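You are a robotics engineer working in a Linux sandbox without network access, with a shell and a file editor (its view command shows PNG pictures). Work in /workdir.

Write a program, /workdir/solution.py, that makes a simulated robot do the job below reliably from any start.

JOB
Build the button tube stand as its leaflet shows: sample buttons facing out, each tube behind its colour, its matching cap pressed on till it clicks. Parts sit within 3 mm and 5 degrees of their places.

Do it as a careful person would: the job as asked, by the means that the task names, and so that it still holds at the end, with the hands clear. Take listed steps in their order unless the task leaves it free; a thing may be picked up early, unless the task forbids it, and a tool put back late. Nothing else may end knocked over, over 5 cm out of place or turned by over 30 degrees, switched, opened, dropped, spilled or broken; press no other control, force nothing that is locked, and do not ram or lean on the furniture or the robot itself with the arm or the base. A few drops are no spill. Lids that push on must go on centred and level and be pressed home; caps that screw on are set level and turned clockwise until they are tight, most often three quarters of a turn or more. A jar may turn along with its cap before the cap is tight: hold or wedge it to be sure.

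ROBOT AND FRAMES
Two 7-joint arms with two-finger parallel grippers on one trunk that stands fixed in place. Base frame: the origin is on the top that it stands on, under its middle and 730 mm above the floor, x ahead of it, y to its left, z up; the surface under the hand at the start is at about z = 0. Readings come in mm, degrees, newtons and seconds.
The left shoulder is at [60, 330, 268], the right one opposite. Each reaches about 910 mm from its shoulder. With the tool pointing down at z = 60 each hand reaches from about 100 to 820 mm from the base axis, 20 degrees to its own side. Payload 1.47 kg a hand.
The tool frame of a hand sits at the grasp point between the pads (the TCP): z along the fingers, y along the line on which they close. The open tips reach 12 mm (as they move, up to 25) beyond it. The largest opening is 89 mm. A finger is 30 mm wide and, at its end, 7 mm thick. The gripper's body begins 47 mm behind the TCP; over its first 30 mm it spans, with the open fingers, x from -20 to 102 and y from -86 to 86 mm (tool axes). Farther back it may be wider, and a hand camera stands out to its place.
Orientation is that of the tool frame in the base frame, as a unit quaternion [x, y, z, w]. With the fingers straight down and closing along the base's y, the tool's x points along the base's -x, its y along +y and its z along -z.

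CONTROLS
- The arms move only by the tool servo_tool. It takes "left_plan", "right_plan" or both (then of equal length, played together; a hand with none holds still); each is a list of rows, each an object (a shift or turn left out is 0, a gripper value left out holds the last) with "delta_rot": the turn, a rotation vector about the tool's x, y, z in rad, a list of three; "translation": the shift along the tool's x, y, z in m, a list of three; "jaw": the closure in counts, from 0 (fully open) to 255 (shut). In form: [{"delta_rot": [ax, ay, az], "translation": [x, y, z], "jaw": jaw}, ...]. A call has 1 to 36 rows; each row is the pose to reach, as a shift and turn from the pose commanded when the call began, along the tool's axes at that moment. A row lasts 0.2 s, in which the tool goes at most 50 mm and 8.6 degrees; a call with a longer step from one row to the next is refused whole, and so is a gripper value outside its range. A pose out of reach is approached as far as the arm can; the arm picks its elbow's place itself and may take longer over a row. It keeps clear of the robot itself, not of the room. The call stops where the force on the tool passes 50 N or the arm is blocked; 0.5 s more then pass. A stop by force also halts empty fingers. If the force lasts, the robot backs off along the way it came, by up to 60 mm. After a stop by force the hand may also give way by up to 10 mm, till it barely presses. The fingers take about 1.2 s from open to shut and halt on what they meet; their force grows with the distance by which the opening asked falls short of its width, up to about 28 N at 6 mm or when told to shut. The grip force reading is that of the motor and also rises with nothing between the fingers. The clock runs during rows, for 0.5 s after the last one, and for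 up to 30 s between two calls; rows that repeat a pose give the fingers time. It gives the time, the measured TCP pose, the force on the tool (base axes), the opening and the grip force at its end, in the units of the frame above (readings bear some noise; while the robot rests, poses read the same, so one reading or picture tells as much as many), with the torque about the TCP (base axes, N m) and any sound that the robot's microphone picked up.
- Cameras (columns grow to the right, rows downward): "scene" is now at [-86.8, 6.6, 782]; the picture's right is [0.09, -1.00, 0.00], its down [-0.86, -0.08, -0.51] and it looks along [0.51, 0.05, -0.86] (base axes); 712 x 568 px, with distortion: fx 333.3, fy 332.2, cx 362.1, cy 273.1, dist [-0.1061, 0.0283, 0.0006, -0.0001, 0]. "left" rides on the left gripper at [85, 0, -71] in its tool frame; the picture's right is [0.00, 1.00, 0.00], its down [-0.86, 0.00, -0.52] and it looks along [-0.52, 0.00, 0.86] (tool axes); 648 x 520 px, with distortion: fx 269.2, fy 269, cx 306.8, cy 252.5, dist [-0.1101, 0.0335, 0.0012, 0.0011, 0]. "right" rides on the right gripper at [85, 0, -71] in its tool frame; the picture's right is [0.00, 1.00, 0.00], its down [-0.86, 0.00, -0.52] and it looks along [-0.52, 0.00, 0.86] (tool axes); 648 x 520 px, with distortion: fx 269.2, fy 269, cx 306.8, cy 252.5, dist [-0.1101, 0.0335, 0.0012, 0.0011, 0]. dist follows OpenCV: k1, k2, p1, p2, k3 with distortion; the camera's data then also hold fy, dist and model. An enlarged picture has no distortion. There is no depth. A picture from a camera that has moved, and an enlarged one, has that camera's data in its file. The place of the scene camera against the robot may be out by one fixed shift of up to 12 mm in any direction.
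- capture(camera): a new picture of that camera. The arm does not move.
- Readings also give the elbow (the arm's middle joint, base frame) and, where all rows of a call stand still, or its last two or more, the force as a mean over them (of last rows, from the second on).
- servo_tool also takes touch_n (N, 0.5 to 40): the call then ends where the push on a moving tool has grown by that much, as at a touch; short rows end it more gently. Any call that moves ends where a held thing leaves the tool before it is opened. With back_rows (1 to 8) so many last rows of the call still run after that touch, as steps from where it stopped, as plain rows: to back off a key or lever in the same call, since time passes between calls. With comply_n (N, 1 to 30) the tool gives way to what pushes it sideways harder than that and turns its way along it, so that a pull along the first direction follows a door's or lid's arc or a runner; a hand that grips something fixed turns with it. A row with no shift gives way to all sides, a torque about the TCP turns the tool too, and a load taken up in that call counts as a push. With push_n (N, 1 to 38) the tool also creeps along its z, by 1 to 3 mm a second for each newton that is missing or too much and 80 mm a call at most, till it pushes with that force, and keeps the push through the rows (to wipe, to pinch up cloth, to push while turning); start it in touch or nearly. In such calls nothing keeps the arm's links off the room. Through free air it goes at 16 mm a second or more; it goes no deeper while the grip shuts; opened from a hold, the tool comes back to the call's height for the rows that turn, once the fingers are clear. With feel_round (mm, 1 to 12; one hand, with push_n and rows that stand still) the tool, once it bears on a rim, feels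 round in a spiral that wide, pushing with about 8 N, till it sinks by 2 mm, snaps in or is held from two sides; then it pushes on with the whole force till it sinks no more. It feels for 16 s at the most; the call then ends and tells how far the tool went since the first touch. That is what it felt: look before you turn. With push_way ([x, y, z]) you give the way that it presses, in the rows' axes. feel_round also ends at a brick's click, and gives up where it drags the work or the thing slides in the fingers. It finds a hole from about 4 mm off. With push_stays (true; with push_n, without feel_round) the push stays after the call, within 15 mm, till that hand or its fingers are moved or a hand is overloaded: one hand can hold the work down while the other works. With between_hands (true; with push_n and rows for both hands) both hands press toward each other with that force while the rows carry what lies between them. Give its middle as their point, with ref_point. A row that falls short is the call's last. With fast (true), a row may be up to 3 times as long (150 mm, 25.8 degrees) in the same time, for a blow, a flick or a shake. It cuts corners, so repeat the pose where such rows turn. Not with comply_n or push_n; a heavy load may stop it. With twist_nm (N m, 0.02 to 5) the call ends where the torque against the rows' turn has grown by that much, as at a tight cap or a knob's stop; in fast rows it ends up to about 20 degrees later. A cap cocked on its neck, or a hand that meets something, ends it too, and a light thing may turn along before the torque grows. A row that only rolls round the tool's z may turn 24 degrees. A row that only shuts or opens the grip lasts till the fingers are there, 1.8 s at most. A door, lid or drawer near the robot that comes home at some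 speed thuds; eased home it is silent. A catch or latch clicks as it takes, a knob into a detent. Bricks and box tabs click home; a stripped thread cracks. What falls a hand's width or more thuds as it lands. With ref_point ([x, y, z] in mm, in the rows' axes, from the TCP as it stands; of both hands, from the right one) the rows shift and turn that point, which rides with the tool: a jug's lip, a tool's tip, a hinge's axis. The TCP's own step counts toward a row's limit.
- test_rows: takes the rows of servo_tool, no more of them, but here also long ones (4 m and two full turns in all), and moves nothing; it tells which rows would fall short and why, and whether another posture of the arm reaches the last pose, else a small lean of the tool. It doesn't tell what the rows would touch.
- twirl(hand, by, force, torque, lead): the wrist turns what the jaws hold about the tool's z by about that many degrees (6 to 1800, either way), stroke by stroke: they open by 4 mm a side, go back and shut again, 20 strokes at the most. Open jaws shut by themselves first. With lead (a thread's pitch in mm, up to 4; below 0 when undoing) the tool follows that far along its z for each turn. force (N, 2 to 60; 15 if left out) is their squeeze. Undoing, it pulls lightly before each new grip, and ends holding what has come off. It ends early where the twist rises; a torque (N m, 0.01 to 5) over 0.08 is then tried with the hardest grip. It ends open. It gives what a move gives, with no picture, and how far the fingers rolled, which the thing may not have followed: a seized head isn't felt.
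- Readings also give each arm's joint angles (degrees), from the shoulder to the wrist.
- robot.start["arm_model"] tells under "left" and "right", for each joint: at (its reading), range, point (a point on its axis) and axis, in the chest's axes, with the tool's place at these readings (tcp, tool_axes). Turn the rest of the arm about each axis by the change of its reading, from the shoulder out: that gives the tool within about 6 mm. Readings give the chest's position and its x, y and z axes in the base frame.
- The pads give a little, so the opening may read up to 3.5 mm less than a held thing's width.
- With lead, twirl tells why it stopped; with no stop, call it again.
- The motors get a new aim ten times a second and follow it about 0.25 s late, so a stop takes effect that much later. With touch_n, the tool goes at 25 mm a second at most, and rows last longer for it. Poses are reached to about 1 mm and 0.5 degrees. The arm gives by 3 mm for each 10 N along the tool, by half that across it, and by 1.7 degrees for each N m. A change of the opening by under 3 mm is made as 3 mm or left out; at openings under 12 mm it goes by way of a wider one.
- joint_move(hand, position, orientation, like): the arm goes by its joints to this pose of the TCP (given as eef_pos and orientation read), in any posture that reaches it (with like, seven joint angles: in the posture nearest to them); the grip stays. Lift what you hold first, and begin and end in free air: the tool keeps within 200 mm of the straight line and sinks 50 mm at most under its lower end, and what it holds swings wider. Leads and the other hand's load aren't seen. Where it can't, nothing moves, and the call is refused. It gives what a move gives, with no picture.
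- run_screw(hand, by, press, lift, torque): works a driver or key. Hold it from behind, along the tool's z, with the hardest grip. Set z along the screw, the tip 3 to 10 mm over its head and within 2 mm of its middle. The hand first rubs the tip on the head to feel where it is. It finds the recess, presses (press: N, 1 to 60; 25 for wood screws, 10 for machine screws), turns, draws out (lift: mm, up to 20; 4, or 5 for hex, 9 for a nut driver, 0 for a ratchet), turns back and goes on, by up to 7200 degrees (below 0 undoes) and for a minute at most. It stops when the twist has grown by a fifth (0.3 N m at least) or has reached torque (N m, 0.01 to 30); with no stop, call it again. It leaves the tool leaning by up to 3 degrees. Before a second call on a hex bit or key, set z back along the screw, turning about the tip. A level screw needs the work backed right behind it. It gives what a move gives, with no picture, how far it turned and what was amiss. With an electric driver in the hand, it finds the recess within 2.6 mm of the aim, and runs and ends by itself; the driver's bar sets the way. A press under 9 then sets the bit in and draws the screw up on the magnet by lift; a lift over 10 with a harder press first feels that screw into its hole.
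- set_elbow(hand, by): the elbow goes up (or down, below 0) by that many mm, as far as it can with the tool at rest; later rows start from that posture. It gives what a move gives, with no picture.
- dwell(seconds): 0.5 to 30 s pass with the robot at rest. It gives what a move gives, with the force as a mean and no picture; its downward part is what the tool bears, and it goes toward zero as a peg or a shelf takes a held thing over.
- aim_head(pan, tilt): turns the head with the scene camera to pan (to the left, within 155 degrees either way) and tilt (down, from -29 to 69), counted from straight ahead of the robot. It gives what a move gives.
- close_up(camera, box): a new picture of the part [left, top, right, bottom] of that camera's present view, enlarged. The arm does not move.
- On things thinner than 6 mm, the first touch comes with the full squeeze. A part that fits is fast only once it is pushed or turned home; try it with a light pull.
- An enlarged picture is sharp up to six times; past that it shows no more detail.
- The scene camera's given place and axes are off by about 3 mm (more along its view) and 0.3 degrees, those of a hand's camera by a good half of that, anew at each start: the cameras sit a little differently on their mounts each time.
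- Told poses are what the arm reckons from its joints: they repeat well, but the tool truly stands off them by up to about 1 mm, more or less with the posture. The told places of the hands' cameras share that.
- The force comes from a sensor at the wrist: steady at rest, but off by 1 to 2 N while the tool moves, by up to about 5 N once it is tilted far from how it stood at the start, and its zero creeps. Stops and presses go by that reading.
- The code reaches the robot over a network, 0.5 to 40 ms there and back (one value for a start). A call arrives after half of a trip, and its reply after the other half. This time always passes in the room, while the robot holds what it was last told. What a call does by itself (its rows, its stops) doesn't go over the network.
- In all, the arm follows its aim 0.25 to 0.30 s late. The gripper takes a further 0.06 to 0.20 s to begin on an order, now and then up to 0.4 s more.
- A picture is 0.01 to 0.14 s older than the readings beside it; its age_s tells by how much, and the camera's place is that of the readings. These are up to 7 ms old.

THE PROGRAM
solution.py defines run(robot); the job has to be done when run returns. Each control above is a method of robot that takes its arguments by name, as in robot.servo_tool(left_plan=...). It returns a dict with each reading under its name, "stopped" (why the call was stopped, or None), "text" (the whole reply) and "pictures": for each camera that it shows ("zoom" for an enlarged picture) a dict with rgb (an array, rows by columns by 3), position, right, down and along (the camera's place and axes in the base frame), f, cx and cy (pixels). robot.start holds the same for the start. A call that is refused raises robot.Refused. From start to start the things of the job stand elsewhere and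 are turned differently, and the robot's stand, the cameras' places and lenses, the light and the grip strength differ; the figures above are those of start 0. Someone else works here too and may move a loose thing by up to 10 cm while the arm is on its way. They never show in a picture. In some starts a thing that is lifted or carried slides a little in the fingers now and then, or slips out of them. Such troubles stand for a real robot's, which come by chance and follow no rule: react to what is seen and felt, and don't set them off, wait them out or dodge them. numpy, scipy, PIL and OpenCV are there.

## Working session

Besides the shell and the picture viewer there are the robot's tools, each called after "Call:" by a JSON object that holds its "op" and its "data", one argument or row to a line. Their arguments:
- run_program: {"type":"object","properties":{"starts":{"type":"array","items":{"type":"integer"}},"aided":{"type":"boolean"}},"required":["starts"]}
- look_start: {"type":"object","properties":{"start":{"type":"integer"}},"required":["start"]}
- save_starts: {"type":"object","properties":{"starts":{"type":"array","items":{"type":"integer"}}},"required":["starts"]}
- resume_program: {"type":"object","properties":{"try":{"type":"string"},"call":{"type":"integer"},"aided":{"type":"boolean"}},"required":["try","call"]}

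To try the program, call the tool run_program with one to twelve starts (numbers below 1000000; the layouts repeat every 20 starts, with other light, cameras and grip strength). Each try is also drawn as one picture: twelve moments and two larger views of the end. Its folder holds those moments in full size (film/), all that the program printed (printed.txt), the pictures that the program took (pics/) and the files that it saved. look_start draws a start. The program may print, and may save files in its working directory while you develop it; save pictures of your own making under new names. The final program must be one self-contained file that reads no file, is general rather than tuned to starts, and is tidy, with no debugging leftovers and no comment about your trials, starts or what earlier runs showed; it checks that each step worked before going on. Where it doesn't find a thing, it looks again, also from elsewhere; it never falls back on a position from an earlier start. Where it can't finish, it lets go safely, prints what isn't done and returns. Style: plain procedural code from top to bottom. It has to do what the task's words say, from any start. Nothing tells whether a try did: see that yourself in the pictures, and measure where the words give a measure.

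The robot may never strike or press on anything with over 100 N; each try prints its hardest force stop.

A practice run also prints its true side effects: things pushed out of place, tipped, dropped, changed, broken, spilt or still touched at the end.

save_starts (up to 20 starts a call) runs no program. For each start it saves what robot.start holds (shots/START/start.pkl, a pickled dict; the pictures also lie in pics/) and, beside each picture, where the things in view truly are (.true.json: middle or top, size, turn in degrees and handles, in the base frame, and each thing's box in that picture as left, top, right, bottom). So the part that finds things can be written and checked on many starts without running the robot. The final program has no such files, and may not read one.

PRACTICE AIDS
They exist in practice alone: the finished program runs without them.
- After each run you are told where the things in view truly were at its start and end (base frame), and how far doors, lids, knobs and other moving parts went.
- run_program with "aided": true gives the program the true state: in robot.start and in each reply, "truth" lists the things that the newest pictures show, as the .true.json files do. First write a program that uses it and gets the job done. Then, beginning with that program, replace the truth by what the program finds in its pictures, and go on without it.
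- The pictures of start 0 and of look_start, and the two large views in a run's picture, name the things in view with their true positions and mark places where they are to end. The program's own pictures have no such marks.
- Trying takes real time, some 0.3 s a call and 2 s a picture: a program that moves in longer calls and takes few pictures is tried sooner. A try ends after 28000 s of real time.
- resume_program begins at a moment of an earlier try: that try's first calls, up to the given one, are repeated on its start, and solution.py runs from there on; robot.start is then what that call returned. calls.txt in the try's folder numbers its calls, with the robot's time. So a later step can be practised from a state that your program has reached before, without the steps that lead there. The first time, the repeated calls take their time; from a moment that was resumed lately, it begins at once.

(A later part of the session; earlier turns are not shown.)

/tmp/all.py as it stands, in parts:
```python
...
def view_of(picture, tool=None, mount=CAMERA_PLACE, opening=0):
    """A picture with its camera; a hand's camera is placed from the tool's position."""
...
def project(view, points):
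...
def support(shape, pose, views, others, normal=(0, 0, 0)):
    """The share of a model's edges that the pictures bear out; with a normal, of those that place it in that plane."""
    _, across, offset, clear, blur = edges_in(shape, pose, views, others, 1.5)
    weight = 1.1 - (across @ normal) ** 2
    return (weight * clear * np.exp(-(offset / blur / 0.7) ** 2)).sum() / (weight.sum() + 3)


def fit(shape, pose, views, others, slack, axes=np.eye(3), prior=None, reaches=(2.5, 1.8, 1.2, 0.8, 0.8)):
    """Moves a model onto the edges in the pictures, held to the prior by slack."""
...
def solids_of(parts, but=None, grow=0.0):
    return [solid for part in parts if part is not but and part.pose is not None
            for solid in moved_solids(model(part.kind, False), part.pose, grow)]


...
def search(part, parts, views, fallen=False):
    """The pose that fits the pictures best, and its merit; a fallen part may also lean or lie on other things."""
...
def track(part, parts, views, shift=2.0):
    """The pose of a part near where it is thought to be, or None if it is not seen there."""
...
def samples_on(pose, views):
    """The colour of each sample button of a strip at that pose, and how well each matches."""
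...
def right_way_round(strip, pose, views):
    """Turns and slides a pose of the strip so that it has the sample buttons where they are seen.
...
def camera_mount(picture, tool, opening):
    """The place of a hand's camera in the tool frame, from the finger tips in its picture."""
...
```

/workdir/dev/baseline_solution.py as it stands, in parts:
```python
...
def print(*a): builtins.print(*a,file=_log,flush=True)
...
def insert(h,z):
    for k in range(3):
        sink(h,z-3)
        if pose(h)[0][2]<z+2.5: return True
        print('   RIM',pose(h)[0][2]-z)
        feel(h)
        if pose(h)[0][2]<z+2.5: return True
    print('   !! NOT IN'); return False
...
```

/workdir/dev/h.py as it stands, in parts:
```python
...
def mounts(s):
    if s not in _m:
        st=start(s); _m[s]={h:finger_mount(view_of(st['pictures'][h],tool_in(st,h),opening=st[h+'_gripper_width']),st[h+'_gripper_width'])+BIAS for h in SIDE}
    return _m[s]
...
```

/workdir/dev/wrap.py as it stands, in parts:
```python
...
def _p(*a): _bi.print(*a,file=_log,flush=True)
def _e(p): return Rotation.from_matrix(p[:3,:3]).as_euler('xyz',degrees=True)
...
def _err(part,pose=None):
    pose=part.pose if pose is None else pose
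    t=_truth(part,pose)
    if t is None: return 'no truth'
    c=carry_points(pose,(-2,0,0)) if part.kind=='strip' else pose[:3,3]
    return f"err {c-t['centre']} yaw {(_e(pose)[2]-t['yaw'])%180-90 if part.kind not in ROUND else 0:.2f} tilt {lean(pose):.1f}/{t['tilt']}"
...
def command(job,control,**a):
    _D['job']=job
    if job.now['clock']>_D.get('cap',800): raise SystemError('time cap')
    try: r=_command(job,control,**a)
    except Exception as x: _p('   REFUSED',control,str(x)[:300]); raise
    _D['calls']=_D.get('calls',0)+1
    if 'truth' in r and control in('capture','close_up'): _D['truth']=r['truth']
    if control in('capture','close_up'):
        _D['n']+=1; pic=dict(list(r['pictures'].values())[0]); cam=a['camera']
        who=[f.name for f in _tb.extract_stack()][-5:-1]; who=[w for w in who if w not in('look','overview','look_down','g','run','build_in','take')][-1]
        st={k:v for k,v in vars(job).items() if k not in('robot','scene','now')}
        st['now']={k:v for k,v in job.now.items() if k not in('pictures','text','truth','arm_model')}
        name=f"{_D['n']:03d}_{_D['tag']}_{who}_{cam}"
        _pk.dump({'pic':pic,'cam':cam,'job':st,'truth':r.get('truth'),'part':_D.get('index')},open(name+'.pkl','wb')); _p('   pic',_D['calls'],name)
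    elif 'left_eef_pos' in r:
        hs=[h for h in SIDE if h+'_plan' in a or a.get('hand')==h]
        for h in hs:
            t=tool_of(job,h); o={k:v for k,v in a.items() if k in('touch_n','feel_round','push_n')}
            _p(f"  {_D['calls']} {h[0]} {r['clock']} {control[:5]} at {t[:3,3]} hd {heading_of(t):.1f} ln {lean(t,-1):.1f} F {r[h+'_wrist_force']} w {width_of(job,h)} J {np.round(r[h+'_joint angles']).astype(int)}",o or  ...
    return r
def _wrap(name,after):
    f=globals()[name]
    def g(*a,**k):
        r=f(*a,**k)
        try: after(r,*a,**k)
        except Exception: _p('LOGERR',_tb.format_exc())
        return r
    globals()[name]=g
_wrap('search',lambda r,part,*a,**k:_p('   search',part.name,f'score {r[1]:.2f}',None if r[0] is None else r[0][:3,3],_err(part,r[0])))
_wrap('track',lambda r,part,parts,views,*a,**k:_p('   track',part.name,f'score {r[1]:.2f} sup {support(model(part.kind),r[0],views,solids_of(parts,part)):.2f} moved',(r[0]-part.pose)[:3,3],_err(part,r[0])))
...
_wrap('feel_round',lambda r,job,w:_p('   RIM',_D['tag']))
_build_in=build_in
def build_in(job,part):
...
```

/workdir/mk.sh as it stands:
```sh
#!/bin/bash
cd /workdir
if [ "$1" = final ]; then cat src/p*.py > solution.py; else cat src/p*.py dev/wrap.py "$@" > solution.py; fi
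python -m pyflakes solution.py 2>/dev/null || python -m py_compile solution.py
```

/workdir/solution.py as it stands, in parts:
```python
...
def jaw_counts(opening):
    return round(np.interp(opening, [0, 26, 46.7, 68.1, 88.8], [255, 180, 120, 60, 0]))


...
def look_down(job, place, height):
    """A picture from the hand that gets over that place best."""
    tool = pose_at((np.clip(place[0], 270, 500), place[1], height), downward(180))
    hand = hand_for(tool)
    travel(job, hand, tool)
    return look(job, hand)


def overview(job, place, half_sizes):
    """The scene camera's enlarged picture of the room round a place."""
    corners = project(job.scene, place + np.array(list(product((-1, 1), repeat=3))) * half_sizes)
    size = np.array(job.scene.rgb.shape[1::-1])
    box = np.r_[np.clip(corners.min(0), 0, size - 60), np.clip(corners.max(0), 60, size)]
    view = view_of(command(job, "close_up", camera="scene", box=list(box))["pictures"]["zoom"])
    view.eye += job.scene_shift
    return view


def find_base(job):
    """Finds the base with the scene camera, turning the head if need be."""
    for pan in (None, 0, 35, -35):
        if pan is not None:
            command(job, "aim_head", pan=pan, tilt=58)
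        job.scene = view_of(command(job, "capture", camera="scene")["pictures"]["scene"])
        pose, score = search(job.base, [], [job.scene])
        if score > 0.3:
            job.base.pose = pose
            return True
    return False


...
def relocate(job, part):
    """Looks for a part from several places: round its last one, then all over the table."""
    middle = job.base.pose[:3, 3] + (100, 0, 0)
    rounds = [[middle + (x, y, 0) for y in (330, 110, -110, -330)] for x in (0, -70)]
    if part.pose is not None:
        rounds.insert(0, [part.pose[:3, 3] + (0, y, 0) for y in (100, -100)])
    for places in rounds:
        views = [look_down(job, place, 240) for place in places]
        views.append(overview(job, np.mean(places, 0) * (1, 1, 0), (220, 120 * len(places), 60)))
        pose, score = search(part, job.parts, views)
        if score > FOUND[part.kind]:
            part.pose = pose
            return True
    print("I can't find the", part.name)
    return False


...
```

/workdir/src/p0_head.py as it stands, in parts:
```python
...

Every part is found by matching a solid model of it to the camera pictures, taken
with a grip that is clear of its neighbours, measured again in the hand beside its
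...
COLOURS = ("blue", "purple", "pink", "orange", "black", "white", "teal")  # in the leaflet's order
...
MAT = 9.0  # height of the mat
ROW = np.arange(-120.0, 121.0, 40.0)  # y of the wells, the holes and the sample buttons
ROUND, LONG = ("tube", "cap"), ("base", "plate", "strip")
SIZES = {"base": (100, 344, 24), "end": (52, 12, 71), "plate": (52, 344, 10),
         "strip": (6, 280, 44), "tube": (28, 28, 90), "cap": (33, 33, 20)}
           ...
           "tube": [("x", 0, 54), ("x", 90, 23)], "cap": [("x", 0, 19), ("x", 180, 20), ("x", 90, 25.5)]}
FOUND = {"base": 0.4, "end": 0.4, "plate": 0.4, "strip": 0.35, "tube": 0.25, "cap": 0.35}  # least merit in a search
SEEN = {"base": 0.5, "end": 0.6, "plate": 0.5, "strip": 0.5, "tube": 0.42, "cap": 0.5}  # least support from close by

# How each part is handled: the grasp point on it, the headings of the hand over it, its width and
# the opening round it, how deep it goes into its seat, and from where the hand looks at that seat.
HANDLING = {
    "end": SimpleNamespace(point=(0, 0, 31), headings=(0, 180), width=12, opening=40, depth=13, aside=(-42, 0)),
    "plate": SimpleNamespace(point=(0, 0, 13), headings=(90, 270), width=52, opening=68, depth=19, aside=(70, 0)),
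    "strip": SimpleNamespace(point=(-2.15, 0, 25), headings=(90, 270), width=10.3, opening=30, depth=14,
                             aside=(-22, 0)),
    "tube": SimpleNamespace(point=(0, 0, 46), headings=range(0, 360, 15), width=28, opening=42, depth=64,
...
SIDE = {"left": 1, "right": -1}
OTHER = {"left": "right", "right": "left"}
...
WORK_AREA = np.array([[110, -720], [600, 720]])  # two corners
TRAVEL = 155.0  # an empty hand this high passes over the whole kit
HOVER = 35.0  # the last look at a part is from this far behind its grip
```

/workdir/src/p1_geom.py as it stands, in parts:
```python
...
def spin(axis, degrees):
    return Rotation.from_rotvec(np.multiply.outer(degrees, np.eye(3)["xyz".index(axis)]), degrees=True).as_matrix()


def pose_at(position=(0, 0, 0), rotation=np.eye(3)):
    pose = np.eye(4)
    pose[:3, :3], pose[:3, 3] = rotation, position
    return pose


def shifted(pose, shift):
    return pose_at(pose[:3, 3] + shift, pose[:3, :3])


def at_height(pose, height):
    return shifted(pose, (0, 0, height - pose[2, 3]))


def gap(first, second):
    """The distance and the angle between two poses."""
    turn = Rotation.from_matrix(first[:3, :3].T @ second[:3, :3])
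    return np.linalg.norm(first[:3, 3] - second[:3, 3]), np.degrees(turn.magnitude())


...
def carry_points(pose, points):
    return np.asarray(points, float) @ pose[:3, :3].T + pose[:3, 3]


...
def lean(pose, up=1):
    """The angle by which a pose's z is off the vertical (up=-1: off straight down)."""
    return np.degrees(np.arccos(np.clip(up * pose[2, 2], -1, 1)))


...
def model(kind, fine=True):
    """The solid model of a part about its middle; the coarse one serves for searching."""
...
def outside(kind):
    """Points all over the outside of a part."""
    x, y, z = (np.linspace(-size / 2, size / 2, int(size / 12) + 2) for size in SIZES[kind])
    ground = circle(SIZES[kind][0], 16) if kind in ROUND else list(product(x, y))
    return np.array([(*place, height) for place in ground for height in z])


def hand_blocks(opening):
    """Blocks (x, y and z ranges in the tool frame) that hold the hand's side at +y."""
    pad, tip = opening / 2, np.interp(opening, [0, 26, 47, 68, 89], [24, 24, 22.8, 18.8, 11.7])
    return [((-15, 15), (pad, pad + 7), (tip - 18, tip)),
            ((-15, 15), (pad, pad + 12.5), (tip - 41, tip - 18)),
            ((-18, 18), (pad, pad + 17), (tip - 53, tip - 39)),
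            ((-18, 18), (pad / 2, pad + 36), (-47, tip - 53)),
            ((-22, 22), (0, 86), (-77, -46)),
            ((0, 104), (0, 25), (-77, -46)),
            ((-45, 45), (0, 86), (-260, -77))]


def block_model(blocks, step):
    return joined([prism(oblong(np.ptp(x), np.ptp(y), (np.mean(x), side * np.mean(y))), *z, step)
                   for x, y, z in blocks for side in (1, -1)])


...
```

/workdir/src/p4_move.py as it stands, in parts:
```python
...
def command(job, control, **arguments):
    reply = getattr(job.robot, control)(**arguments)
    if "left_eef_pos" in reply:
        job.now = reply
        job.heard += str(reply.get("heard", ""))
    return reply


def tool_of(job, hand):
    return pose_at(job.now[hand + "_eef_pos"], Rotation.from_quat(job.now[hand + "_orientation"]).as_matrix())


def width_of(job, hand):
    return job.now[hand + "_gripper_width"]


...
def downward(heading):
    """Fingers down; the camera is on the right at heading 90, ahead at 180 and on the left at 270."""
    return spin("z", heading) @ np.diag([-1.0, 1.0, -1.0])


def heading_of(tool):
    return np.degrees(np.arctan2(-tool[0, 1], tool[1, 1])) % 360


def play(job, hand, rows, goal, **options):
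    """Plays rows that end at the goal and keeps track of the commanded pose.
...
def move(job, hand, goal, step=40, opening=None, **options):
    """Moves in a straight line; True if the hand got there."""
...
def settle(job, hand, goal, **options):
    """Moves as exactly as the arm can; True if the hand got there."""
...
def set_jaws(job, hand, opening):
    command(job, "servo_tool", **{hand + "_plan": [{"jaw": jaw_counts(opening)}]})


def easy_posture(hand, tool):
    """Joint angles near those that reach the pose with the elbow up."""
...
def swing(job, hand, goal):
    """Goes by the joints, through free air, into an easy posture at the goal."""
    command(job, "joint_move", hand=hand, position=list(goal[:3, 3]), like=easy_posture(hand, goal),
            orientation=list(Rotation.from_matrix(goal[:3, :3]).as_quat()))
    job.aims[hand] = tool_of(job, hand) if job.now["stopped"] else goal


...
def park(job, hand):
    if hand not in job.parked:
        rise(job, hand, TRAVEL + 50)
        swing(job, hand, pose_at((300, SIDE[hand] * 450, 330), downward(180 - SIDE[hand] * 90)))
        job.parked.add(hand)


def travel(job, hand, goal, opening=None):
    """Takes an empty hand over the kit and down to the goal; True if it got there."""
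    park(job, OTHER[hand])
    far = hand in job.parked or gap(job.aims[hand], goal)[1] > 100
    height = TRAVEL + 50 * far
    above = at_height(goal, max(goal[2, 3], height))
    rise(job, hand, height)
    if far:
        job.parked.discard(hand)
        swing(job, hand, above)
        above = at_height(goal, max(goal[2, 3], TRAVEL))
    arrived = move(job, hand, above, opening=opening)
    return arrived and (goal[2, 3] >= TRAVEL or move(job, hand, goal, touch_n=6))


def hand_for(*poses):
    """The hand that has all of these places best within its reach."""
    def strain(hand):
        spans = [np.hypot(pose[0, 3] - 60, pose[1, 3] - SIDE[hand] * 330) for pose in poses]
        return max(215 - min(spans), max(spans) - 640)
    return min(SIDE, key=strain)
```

```bash
cd /workdir && cp -r src dev/src_0400 && python - <<'EOF'
import re
def sub(f,a,b):
    s=open(f).read(); assert s.count(a)==1,(f,a,s.count(a)); open(f,'w').write(s.replace(a,b))
# p0
sub('src/p0_head.py','"tube": 0.25, "cap": 0.35}  # least merit in a search','"tube": 0.3, "cap": 0.35}  # least merit in a search')
sub('src/p0_head.py','''# least support from close by
''','''# least support from close by
HOME = {"end": 2.5, "plate": 2.5, "strip": 2.5, "tube": 3, "cap": 4.3}  # felt this near its seat, a part is down
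''')
# p1
sub('src/p1_geom.py','''def hand_blocks(opening):
    """Blocks (x, y and z ranges in the tool frame) that hold the hand's side at +y."""
    pad, tip = opening / 2, np.interp(opening, [0, 26, 47, 68, 89], [24, 24, 22.8, 18.8, 11.7])
''','''def tip_reach(opening):
    return np.interp(opening, [0, 26, 47, 68, 89], [24, 24, 22.8, 18.8, 11.7])


def hand_blocks(opening):
    """Blocks (x, y and z ranges in the tool frame) that hold the hand's side at +y."""
    pad, tip = opening / 2, tip_reach(opening)
''')
# p4
sub('src/p4_move.py','''    """Goes by the joints, through free air, into an easy posture at the goal."""
    command(job, "joint_move", hand=hand, position=list(goal[:3, 3]), like=easy_posture(hand, goal),
            orientation=list(Rotation.from_matrix(goal[:3, :3]).as_quat()))
    job.aims[hand] = tool_of(job, hand) if job.now["stopped"] else goal
''','''    """Goes through free air, by the joints if it can, into an easy posture at the goal; True if it got there."""
    job.parked.discard(hand)
    try:
        command(job, "joint_move", hand=hand, position=list(goal[:3, 3]), like=easy_posture(hand, goal),
                orientation=list(Rotation.from_matrix(goal[:3, :3]).as_quat()))
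    except job.robot.Refused:
        return move(job, hand, goal)
    job.aims[hand] = tool_of(job, hand) if job.now["stopped"] else goal
    return not job.now["stopped"]
''')
sub('src/p4_move.py','''        job.parked.discard(hand)
        swing(job, hand, above)''','''        swing(job, hand, above)''')
sub('src/p4_move.py','''def hand_for(*poses):
    """The hand that has all of these places best within its reach."""
    def strain(hand):
        spans = [np.hypot(pose[0, 3] - 60, pose[1, 3] - SIDE[hand] * 330) for pose in poses]
        return max(215 - min(spans), max(spans) - 640)
    return min(SIDE, key=strain)
''','''def strain(hand, pose):
    """How far a place lies beyond the ring that a hand reaches with ease."""
    span = np.hypot(pose[0, 3] - 60, pose[1, 3] - SIDE[hand] * 330)
    return max(215 - span, span - 640)


def hand_for(*poses):
    return min(SIDE, key=lambda hand: max(strain(hand, pose) for pose in poses))
''')
EOF
cat > src/p5_look.py <<'EOF'


# ---------------------------------------------------------------- looking round

def look(job, hand):
    picture = command(job, "capture", camera=hand)["pictures"][hand]
    return view_of(picture, tool_of(job, hand), job.mounts[hand], width_of(job, hand))


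def look_down(job, place, height):
    """A picture from the hand that gets over that place best."""
    tool = pose_at((np.clip(place[0], 270, 500), place[1], height), downward(180))
    hand = hand_for(tool)
    travel(job, hand, tool, 88)
    return look(job, hand)


def overview(job, place, half_sizes):
    """The scene camera's enlarged picture of the room round a place."""
    corners = project(job.scene, place + np.array(list(product((-1, 1), repeat=3))) * half_sizes)
    size = np.array(job.scene.rgb.shape[1::-1])
    box = np.r_[np.clip(corners.min(0), 0, size - 60), np.clip(corners.max(0), 60, size)]
    view = view_of(command(job, "close_up", camera="scene", box=list(box))["pictures"]["zoom"])
    view.eye += job.scene_shift
    return view


def look_over(job, middle, offsets):
    """Pictures from above, at these offsets to the left of a place, and last one from the head."""
    views = [look_down(job, middle + (0, y, 0), 260) for y in offsets]
    for hand in SIDE:
        park(job, hand)
    return views + [overview(job, middle * (1, 1, 0) + (0, 0, 40), (180, max(offsets) + 100, 50))]


def middle_of(job):
    return job.base.pose[:3, 3] + (100, 0, 0)


def find_base(job):
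    """Finds the base with the scene camera, turning the head if need be."""
    for pan in (None, 0, 35, -35):
        if pan is not None:
            command(job, "aim_head", pan=pan, tilt=58)
        job.scene = view_of(command(job, "capture", camera="scene")["pictures"]["scene"])
        pose, merit = search(job.base, [], [job.scene])
        if merit > FOUND["base"]:
            job.base.pose = pose
            return True
    return False


def align_cameras(job, views):
    """Measures the base with the hands' cameras and sets the scene camera's place by it."""
    *from_hands, scene = views
    in_scene = job.base.pose = search(job.base, [], [scene])[0]
    job.base.pose = None if in_scene is None else track(job.base, [], from_hands, 8)
    if job.base.pose is None:
        return False
    in_scene = pose_at(in_scene[:3, 3], job.base.pose[:3, :3])
    in_scene = fit(model("base"), in_scene, [scene], [], [10, 10, 10, 0, 0, 0])
    job.scene_shift = (job.base.pose - in_scene)[:3, 3]
    scene.eye += job.scene_shift
    return True


def relocate(job, part):
    """Looks for a part round its last place, then all over the table; True if it is found."""
    rounds = [(middle_of(job) + (x, 0, 0), ACROSS) for x in (0, -80)]
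    if part.pose is not None:
        rounds.insert(0, (part.pose[:3, 3], (110, -110)))
    for middle, offsets in rounds:
        pose, merit = search(part, job.parts, look_over(job, middle, offsets), fallen=True)
        if merit > FOUND[part.kind]:
            set_pose(job, part, pose)
            return True
    print("I can't find the", part.name)
    return False


def set_pose(job, part, pose):
    """Notes a part's pose; the parts of the stand move as one."""
    if not part.seated:
        part.pose = pose
        return
    change = pose @ np.linalg.inv(part.pose)
    for other in job.parts:
        if other.seated:
            other.pose = change @ other.pose


def read_samples(job):
    """Gives each tube and cap the place behind the sample button of its colour."""
    strip = job.strip
    views = [overview(job, strip.pose[:3, 3], (60, 160, 30))]
    for _ in range(2):
        colours, matches = samples_on(strip.pose, views)
        if np.sort(matches)[1] > 0.25:
            for part in job.parts:
                if part.kind in ROUND:
                    part.seat[1, 3] = ROW[colours.index(part.colour)]
            return True
        views += [look_down(job, carry_points(strip.pose, (x, 0, 0)) - (85, 0, 0), 200) for x in (-90, 90)]
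        strip.pose = right_way_round(strip, strip.pose, views)
    print("I can't tell the sample buttons apart")
    return False


def survey(job):
    """Finds all parts and works out their seats."""
    for hand in SIDE:
        park(job, hand)
    for _ in range(2):
        views = find_base(job) and look_over(job, middle_of(job), ACROSS)
        if views and align_cameras(job, views):
            break
    else:
        print("I can't find the base")
        return False
    for part in sorted(job.parts[1:], key=lambda part: part.kind in ("end", "tube")):
        pose, merit = search(part, job.parts, views)
        if merit > FOUND[part.kind]:
            part.pose = pose
        elif not relocate(job, part):
            return False
        part.home = part.pose
    first, second = job.ends
    if (first.pose - second.pose)[:3, 3] @ job.base.pose[:3, 1] < 0:
        first.seat, second.seat = second.seat, first.seat
    job.back = max(part.pose[0, 3] for part in job.parts) + 50
    return read_samples(job)
EOF
cat > src/p6_pick.py <<'EOF'


# ---------------------------------------------------------------- choosing a grip

def obstacles(job, part):
    return np.vstack([carry_points(other.pose, outside(other.kind)) for other in job.parts if other is not part])


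def hand_points(tool, opening):
    return carry_points(tool, block_model(hand_blocks(opening), 8).edges[:, 0])


def clearance(tool, opening, points):
    """How far the hand stays from the points, on its way in along its fingers too."""
    local = (points - tool[:3, 3]) @ tool[:3, :3]
    x, y, z = local[:, 0], np.abs(local[:, 1]), local[:, 2]
    gaps = [np.maximum(0, [np.maximum(xs[0] - x, x - xs[1]), y - ys[1], z - zs[1]]) for xs, ys, zs in hand_blocks(opening)]
    return np.linalg.norm(gaps, axis=1).min(initial=100)


def top_grips(kind):
    """The grips in which a part can be set into the stand, each with the tool's pose in the part's frame."""
    handling = HANDLING[kind]
    return [SimpleNamespace(pose=pose_at(handling.point, downward(heading)), width=handling.width,
                            opening=handling.opening) for heading in handling.headings]


def side_grips(kind):
    """Grips for a part that has fallen over, which leave its top free for the other hand."""
    if kind in LONG:
        frames = [pose_at((0, y, 0), spin("y", angle)) for y in (75, -75, 105, -105) for angle in (90, -90)]
    else:
        turns = [spin("z", angle) for angle in range(0, 360, 15 if kind in ROUND else 90)]
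        frames = [pose_at((0, 0, -14), turn @ spin("x", 90)) for turn in turns]
        frames += [pose_at((0, 0, -26), turn @ spin("x", 90)) for turn in turns if kind == "tube"]
        frames += [pose_at((0, 0, -6), turn @ spin("x", 180)) for turn in turns if kind == "cap"]
    grips = []
    for frame, heading in product(frames, (90, 270)):
        width, _, thickness = np.ptp(outside(kind) @ frame[:3, :3], axis=0)
        depth = max(0, tip_reach(width) + 0.5 - thickness / 2)
        grips.append(SimpleNamespace(pose=frame @ pose_at((0, 0, depth), downward(heading)), width=width, opening=width + 14))
    return grips


def second_grip(part, first):
    """The top grip that keeps best clear of a hand that holds the part in the first grip, and its clearance."""
    points = hand_points(first.pose, first.opening)
    return sorted(((clearance(grip.pose, grip.opening, points), grip) for grip in top_grips(part.kind)),
                  key=lambda entry: -entry[0])


def best_grip(job, part, grips):
    """The grip that is clearest of the neighbours, the mat and the leaflet behind the kit, or None."""
    points = obstacles(job, part)
    points = points[np.linalg.norm(points - part.pose[:3, 3], axis=1) < 300]
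    leaflet = [(job.back + 0.58 * z, part.pose[1, 3] + y, z) for y in range(-150, 151, 15) for z in range(0, 261, 13)]
    floor = min(MAT, carry_points(part.pose, outside(part.kind))[:, 2].min()) + 0.5
    ranked = []
    for grip in grips:
        tool = part.pose @ grip.pose
        if lean(tool, -1) > 55:
            continue
        back = max(0, floor - hand_points(tool, grip.width)[:, 2].min()) / -tool[2, 2]
        grip.pose = grip.pose @ pose_at((0, 0, -back))
        tool = part.pose @ grip.pose
        merit = min(clearance(tool, grip.opening, points), 10) + min(clearance(tool, grip.opening, np.array(leaflet)), 10) / 3
        merit -= np.clip(abs(heading_of(tool) - 180) - 90, 0, 32) / 4 + abs(heading_of(tool) - 90) / 100
        merit -= lean(tool, -1) / 10 + back / 2
        merit -= 6 * sum(gap(tool, other)[0] < 10 and gap(tool, other)[1] < 25 for other in part.failed_grips)
        if back < 10:
            ranked.append((merit, grip))
    return max(ranked, key=lambda entry: entry[0])[1] if ranked else None


# ---------------------------------------------------------------- taking and carrying a part

def close_on(job, hand, part, grip):
    """Goes in from the hover and shuts the fingers on a part; True if they hold something of its width."""
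    move(job, hand, part.pose @ grip.pose, touch_n=6)
    short = (np.linalg.inv(part.pose @ grip.pose) @ tool_of(job, hand))[2, 3]
    if short > -4:
        set_jaws(job, hand, 0)
        if abs(width_of(job, hand) - grip.width) < 3.5:
            held = np.linalg.inv(grip.pose @ pose_at((0, 0, short)))
            job.hold = SimpleNamespace(hand=hand, part=part, pose=held, width=grip.width, origin=part.pose)
            return True
        set_jaws(job, hand, grip.opening)
    move(job, hand, part.pose @ grip.pose @ pose_at((0, 0, -HOVER)))
    return False


def let_go(job, hold):
    if job.hold is hold:
        job.hold = None
    set_jaws(job, hold.hand, 15 if hold.width < 11 else hold.width + 14)
    move(job, hold.hand, job.aims[hold.hand] @ pose_at((0, 0, -HOVER - 10)), 20)


def pick(job, part, hand, grip):
    """Looks at the part once more from close by and grips it; True if it is in the hand."""
    hover = grip.pose @ pose_at((0, 0, -HOVER))
    if travel(job, hand, part.pose @ hover, grip.opening):
        pose = track(part, job.parts, [look(job, hand)])
        if pose is not None and gap(pose, part.pose)[0] < 10:
            part.pose = pose
            move(job, hand, pose @ hover)
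            if close_on(job, hand, part, grip):
                return True
    part.failed_grips.append(part.pose @ grip.pose)
    return False


def still_held(job):
    """Keeps the held part's pose up to date, and notes when it has slipped out."""
    hold = job.hold
    hold.part.pose = tool_of(job, hold.hand) @ hold.pose
    if "left the tool" in (job.now["stopped"] or ""):
        command(job, "dwell", seconds=1)
    if abs(width_of(job, hold.hand) - hold.width) > 3.5:
        print("The", hold.part.name, "slipped out")
        let_go(job, hold)
    return job.hold is not None


def carry(job, pose, mover=move, **options):
    """Takes the held part to that pose; True if it got there and is still held."""
    arrived = mover(job, job.hold.hand, pose @ np.linalg.inv(job.hold.pose), **options)
    return still_held(job) and arrived


def carrying_height(job, part, start, end):
    """The height at which the part passes over all that stands near the way between two poses."""
    points = obstacles(job, part)
    start, way = start[:2, 3], (end - start)[:2, 3]
    along = np.clip((points[:, :2] - start) @ way / (way @ way + 1), 0, 1)
    near = np.linalg.norm(points[:, :2] - start - along[:, None] * way, axis=1) < max(SIZES[part.kind][:2]) / 2 + 25
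    below = -(outside(part.kind) @ part.pose[2, :3]).min()
    return np.max(points[near, 2], initial=MAT + 22) + 17 + max(below, SIZES[part.kind][2] / 2)


def in_free_air(job, rotation):
    """A pose high over the middle of the table, in reach of both hands."""
    return pose_at((job.back - 150, middle_of(job)[1] / 2, 260), rotation)


def turn_in_free_air(job, rotation):
    part = job.hold.part
    aloft = in_free_air(job, part.pose[:3, :3])
    return (carry(job, at_height(part.pose, aloft[2, 3]), step=30) and carry(job, aloft, step=30)
            and carry(job, in_free_air(job, rotation), swing))


def convey(job, stops, least=0):
    """Lifts the held part and takes it, over all that is in the way, to above these poses in turn."""
    part = job.hold.part
    if gap(part.pose, stops[0])[1] > 100 or lean(job.aims[job.hold.hand], -1) > 30:
        if not turn_in_free_air(job, stops[0][:3, :3]):
            return False
    height = max(least, *(carrying_height(job, part, *leg) for leg in zip([part.pose] + stops, stops)))
    return (carry(job, at_height(part.pose, height), step=20)
            and all(carry(job, at_height(stop, height), step=30) for stop in stops))


def measure_hold(job, view):
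    """Measures how the part sits between the fingers, which centre it but may let it slide down."""
    shape, axes = model(job.hold.part.kind), view.tool[:3, :3]
    ranked = []
    for aside, down in product((0, -3, 3), (0, 3, 6, 9, 12, 15)):
        start = shifted(view.tool @ job.hold.pose, axes @ (aside, 0, down))
        pose = fit(shape, start, [view], [], [1.2, 0.1, 1 if down else 0.3, 0.05, 0.2, 0.05], axes)
        ranked.append((support(shape, pose, [view], [], axes[:, 1]) - 0.3 * bool(down) - 0.2 * bool(aside), pose))
    job.hold.part.pose = max(ranked, key=lambda entry: entry[0])[1]
    job.hold.pose = np.linalg.inv(view.tool) @ job.hold.part.pose


def hand_over(job):
    """Passes the held part to the other hand, which takes it by its top; True if that hand has it."""
    first, part = job.hold, job.hold.part
    taker, side, top = OTHER[first.hand], SIDE[first.hand], first.pose[:3, 2]
    tilt = np.degrees(np.arccos(np.clip(-top[2], -1, 1))) / 2
    tools = [spin("x", -side * tilt) @ downward(heading) for heading in (180, 90, 270, 0)]
    tool = max(tools, key=lambda tool: round(-side * (tool @ top)[1], 1))
    if not turn_in_free_air(job, tool @ first.pose[:3, :3]):
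        return False
    measure_hold(job, look(job, first.hand))
    giver = hand_points(job.aims[first.hand], first.width + 14)
    grip = max(top_grips(part.kind), key=lambda grip: min(clearance(part.pose @ grip.pose, grip.opening, giver), 12)
               + (part.pose @ grip.pose)[:3, 0] @ (1, 0, 0.5))
    hover = part.pose @ grip.pose @ pose_at((0, 0, -HOVER))
    swing(job, taker, shifted(hover, (0, -side * 90, 20)))
    if not (move(job, taker, hover, opening=grip.opening) and settle(job, taker, hover) and still_held(job)):
        return False
    look(job, taker)
    if not close_on(job, taker, part, grip):
        return False
    job.hold.origin = part.home
    let_go(job, first)
    look(job, first.hand)
    move(job, first.hand, shifted(job.aims[first.hand], (0, side * 90, 20)))
    park(job, first.hand)
    return still_held(job)


def take(job, part):
    """Gets a part into a hand, in a grip in which it can be set in."""
    seat = seat_of(job, part)
    grip = best_grip(job, part, top_grips(part.kind))
    if grip:
        return pick(job, part, hand_for(part.pose, seat), grip)
    grip = best_grip(job, part, side_grips(part.kind))
    giver = min(SIDE, key=lambda hand: max(strain(hand, part.pose), strain(OTHER[hand], seat)))
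    return bool(grip) and pick(job, part, giver, grip) and hand_over(job)


def put_back(job):
    """Sets the held part down, by touch, where it came from."""
    part, origin = job.hold.part, job.hold.origin
    park(job, OTHER[job.hold.hand])
    convey(job, [origin])
    if job.hold:
        carry(job, at_height(part.pose, origin[2, 3] - 15), step=20, touch_n=5)
    if job.hold:
        let_go(job, job.hold)
EOF
cat > src/p7_place.py <<'EOF'


# ---------------------------------------------------------------- setting a part in

def seat_of(job, part):
    """Where the part belongs: on the base, in the plate's hole or on its tube, as these stand."""
    return part.carrier.pose @ np.linalg.inv(part.carrier.seat) @ part.seat


def seats_of(job, part):
    """The part's seat in all the turns that its shape allows."""
    turns = range(0, 360, 2 if part.kind in ROUND else 360 if part.kind == "strip" else 180)
    return [seat_of(job, part) @ pose_at(rotation=spin("z", turn)) for turn in turns]


def turned_seat(job, part):
    """The held part's seat, turned so that the hand has an easy heading and its camera sees the seat."""
    wanted = np.clip(heading_of(job.aims[job.hold.hand]), 100, 260)
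    if part.kind in ROUND:
        wanted = (heading_of(job.base.pose) + 90) % 180
    return min(seats_of(job, part), key=lambda seat: abs(heading_of(seat @ np.linalg.inv(job.hold.pose)) - wanted))


def bring(job, part):
    """Takes the held part beside its seat, over the free mat as far as may be."""
    seat, axes = turned_seat(job, part), job.base.pose[:3, :3]
    beside = shifted(seat, axes @ (*HANDLING[part.kind].aside, 0))
    stops = [shifted(beside, axes @ (62, 0, 0))] * (part.kind in ROUND) + [beside]
    return convey(job, stops, seat[2, 3] + HANDLING[part.kind].depth + 8)


def measure_stand(job, view):
    """Measures where the stand is; False if it is not seen."""
    frame = job.plate if job.plate.seated else job.base
    pose = track(frame, job.parts, [view], 1.5)
    if pose is not None:
        set_pose(job, frame, pose)
    return pose is not None


def feel_round(job, width):
    hand = job.hold.hand
    play(job, hand, [{}] * 2, job.aims[hand], push_n=8, feel_round=width)
    return still_held(job)


def lower_into(job, part, seat):
    """Lowers the held part by touch; on a rim it pushes harder, then feels round. True if its seat has it."""
    def height():
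        return part.pose[2, 3] - seat[2, 3]

    for feels_left in (2, 1, 0):
        for force in (5, 12):
            if job.hold and height() > HOME[part.kind]:
                carry(job, at_height(job.aims[job.hold.hand] @ job.hold.pose, seat[2, 3] - 3), step=20, touch_n=force)
        before = height()
        if not (job.hold and feels_left and before > HOME[part.kind] and feel_round(job, 4) and height() < before - 2):
            break
    return job.hold is not None and height() < HANDLING[part.kind].depth - 4


def hook_in_strip(job, strip, seat):
    """Dips one corner of the strip into the groove, slides it to the groove's end and levels the strip."""
    end = np.sign(job.hold.pose[0, 1])
    corner = pose_at((0, 140 * end, -22))

    def strip_at(side, along, up, pitch):
        return seat @ corner @ pose_at((side, along * end, up), spin("x", -pitch * end)) @ np.linalg.inv(corner)

    if not carry(job, strip_at(0, -3.5, 22, 3), settle, step=15):
        return False
    if not carry(job, strip_at(0, -3.5, 6, 3), step=20, touch_n=4) and not (job.hold and feel_round(job, 3)):
        return False
    side = (np.linalg.inv(seat) @ strip.pose)[0, 3]
    for pose, force in ((strip_at(side, 1.3, 4, 3), 6), (strip_at(side, 0.5, 2, 0), 8)):
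        if job.hold:
            carry(job, pose, touch_n=force)
    return job.hold is not None


def press_held_cap(job):
    """Presses the held cap till it clicks, and takes the load off again."""
    hand = job.hold.hand
    if "snap" not in job.heard:
        move(job, hand, shifted(job.aims[hand], (0, 0, -13)), 20, touch_n=22)
    if job.now[hand + "_wrist_force"][2] > 6:
        move(job, hand, shifted(job.aims[hand], (0, 0, 3)))


def press_cap(job, cap):
    """Unless it has clicked, presses a cap that lies on its tube with the shut fingers; True if it has clicked."""
    if "snap" not in job.heard:
        above = pose_at((*seat_of(job, cap)[:2, 3], TRAVEL), downward(90))
        hand = hand_for(above)
        if travel(job, hand, above, 0):
            move(job, hand, at_height(above, seat_of(job, cap)[2, 3] + 20), 20, touch_n=32)
            move(job, hand, above, 20)
    return "snap" in job.heard


def set_in(job, part):
    """Sets the held part into its seat and lets go of it; True if it is felt and seen, or heard, to be home."""
    hand = job.hold.hand
    for _ in range(2):
        if not (job.hold and bring(job, part)):
            return False
        view = look(job, hand)
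        measure_hold(job, view)
        if not measure_stand(job, view):
            return False
        if part.kind == "cap":
            tube = part.carrier
            tube.pose = fit(model("tube"), seat_of(job, tube), [view], solids_of(job.parts, tube), [1, 1, 0, 0, 0, 0])
        seat, job.heard = turned_seat(job, part), ""
        ready = carry(job, at_height(seat, part.pose[2, 3]), settle)
        if ready and (part.kind != "strip" or hook_in_strip(job, part, seat)) and lower_into(job, part, seat):
            break
    else:
        return False
    if part.kind == "cap":
        press_held_cap(job)
        let_go(job, job.hold)
        return press_cap(job, part)
    let_go(job, job.hold)
    view = look(job, hand)
    return (part.pose[2, 3] - seat[2, 3] < HOME[part.kind] and measure_stand(job, view)
            and support(model(part.kind), seat_of(job, part), [view], solids_of(job.parts, part)) > SEEN[part.kind])
EOF
cat > src/p8_run.py <<'EOF'


# ---------------------------------------------------------------- the job

def new_part(name, kind, colour, seat, carrier):
    """A part with its seat in the base's frame, and the part that carries it there."""
    return SimpleNamespace(name=name, kind=kind, colour=colour, seat=pose_at(seat), carrier=carrier,
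                           pose=None, home=None, seated=carrier is None, failed_grips=[])


def new_job(robot):
    """The parts in the leaflet's order, and what is known of the robot."""
    base = new_part("base", "base", "brown", (0, 0, 0), None)
    ends = [new_part("end piece", "end", "brown", (12, y, 35), base) for y in (153, -153)]
    plate = new_part("holed plate", "plate", "brown", (12, 0, 57), base)
    strip = new_part("sample strip", "strip", "white", (-34, 0, 20), base)
    tubes = [new_part(colour + " tube", "tube", colour, (12, 0, 43), plate) for colour in COLOURS]
    caps = [new_part(tube.colour + " cap", "cap", tube.colour, (12, 0, 86), tube) for tube in tubes]
    job = SimpleNamespace(robot=robot, now=robot.start, heard="", hold=None, parked=set(), scene_shift=np.zeros(3),
                          base=base, ends=ends, plate=plate, strip=strip, parts=[base, *ends, plate, strip, *tubes, *caps])
    job.aims = {hand: tool_of(job, hand) for hand in SIDE}
    job.mounts = {hand: camera_mount(robot.start["pictures"][hand], job.aims[hand], width_of(job, hand)) for hand in SIDE}
    return job


def found_in_seat(job, part):
    distance, angle = min((gap(part.pose, seat) for seat in seats_of(job, part)), key=lambda both: both[1])
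    if part.kind == "cap":
        return distance < 7 and angle < 15 and press_cap(job, part)
    return distance < 2.5 and angle < (1 if part.kind in LONG else 4)


def build_in(job, part):
    """Takes a part and sets it in; after a mishap, finds the stand and the part anew and tries again."""
    job.heard = ""
    for _ in range(6):
        if take(job, part) and set_in(job, part):
            return True
        if job.hold:
            put_back(job)
        stand_found = measure_stand(job, look_down(job, middle_of(job) - (60, 0, 0), 220)) or relocate(job, job.base)
        if not (stand_found and relocate(job, part)):
            return False
        if found_in_seat(job, part):
            return True
    return False


def run(robot):
    job = new_job(robot)
    try:
        if survey(job):
            for part in job.parts[1:]:
                if not build_in(job, part):
                    break
                part.pose, part.seated = seat_of(job, part), True
    except robot.Refused as refusal:
        print("The robot refused a call:", refusal)
        if job.hold:
            put_back(job)
    for hand in SIDE:
        park(job, hand)
    missing = [part.name for part in job.parts if not part.seated]
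    print("Not done: " + ", ".join(missing) if missing else "The stand is built.")
EOF
python - <<'EOF'
def sub(f,a,b):
    s=open(f).read(); assert s.count(a)==1,(f,a,s.count(a)); open(f,'w').write(s.replace(a,b))
sub('/workdir/src/p0_head.py','''TRAVEL = 155.0''','''ACROSS = (390, 130, -130, -390)  # where the hands look from to see the whole kit, to the left of its middle
TRAVEL = 155.0''')
EOF
cat runs/015_start18/calls.txt | head -5; cat runs/014_start16/printed.txt | tail -20; grep -n "stopped" runs/014_start17/log.txt | cut -c1-260 | head -5
```

```text
1 2.4 s joint_move
2 5.0 s joint_move
3 5.0 s capture
4 5.3 s close_up
5 8.9 s joint_move
The stand is built.
46:  22 l 44.2 servo at [ 208.7 -154.6  110.8] hd 180.2 ln 0.3 F [0.3, 0.1, 0.1] w 0.0 J [ 71  16   2 118   0  47  73]  stopped in row 4 (left hand): the held thing left the tool; the comman 
```

```bash
cd /workdir && python - <<'EOF'
import re
s=open('src/p6_pick.py').read()
a=s.index('def second_grip'); b=s.index('def best_grip'); open('src/p6_pick.py','w').write(s[:a]+s[b:])
s=open('dev/wrap.py').read()
a=s.index("_wrap('search'"); b=s.index('_build_in=build_in')
s=s[:a]+'''_wrap('search',lambda r,part,*a,**k:_p('   search',part.name,f'merit {r[1]:.2f}',None if r[0] is None else (r[0][:3,3],_e(r[0])),_err(part,r[0])))
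_wrap('track',lambda r,part,parts,views,*a,**k:_p('   track',part.name,*(('!! None',) if r is None else (f'sup {support(model(part.kind),r,views,solids_of(parts,part)):.2f} moved',(r-part.pose)[:3,3],_err(part,r)))))
_wrap('measure_hold',lambda r,job,v:_p('   hold',job.hold.part.name,job.hold.pose[:3,3],_err(job.hold.part)))
_wrap('read_samples',lambda r,job:_p('   samples',r,'shift',job.scene_shift,job.mounts))
for _n in('take','set_in','relocate','lower_into','pick','found_in_seat'): _wrap(_n,lambda r,job,part,*a,_n=_n:None if r and _n not in('relocate','found_in_seat') else _p('   !!',_n,part.name,r))
_wrap('hand_over',lambda r,job:_p('   !! hand_over',r))
_wrap('set_in',lambda r,job,part,*a:_p('   check',part.name,r,_err(part,seat_of(job,part))))
_wrap('feel_round',lambda r,job,w:_p('   RIM',_D['tag']))
_pr=print
def print(*a): _p('   PRINT',*a); _bi.print(*a)
'''+s[b:]
s=s.replace("if w not in('look','overview','look_down','g','run','build_in','take')","if w not in('look','overview','look_down','g','run','build_in','take','look_over','<listcomp>')").replace("[-5:-1]","[-8:-1]").replace("_pr=print\n","")
open('dev/wrap.py','w').write(s)
EOF
cat > dev/drop.py <<'EOF'

# ======== drop experiments
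_rng=None
_play=play
def play(job,hand,rows,goal,**o):
    global _rng
    if _rng is None: _rng=np.random.default_rng(int(abs(job.robot.start['left_eef_pos'][0]*977+job.mounts['left'][0]*1e4)))
    st=[f.name for f in _tb.extract_stack()]
    if job.hold and 'bring' in st and _D['index'] in _D['drops']:
        if _D.get('plan') is None: _D['plan']=_rng.uniform(*_D.get('range',(1,12)))
        last=np.linalg.norm((goal@job.hold.pose-seat_of(job,job.hold.part))[:2,3])<np.hypot(*HANDLING[job.hold.part.kind].aside)+3
        if _D['plan']<len(rows) or last:
            k=int(_D['plan']) if _D['plan']<len(rows) else int(_rng.integers(len(rows)))
            rows=rows[:k+3]; rows[k]['jaw']=jaw_counts(job.hold.width+16); _D['drops'].remove(_D['index']); _D['plan']=None
            _p('   !! DROP',job.hold.part.name,'row',k); _play(job,hand,rows,goal,**o); command(job,'dwell',seconds=1); return
        _D['plan']-=len(rows)
    _play(job,hand,rows,goal,**o)
_b2=build_in
def build_in(job,part):
    i=[p is part for p in job.parts].index(True)
    if i>_D['until']: return False
    r=_b2(job,part)
    return r
EOF
cat > dev/xA.py <<'EOF'
_D.update(drops=[1,2,3,4],until=4,cap=900)
EOF
./mk.sh dev/drop.py dev/xA.py; grep -n "^def " solution.py | wc -l
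```

```text
123
```

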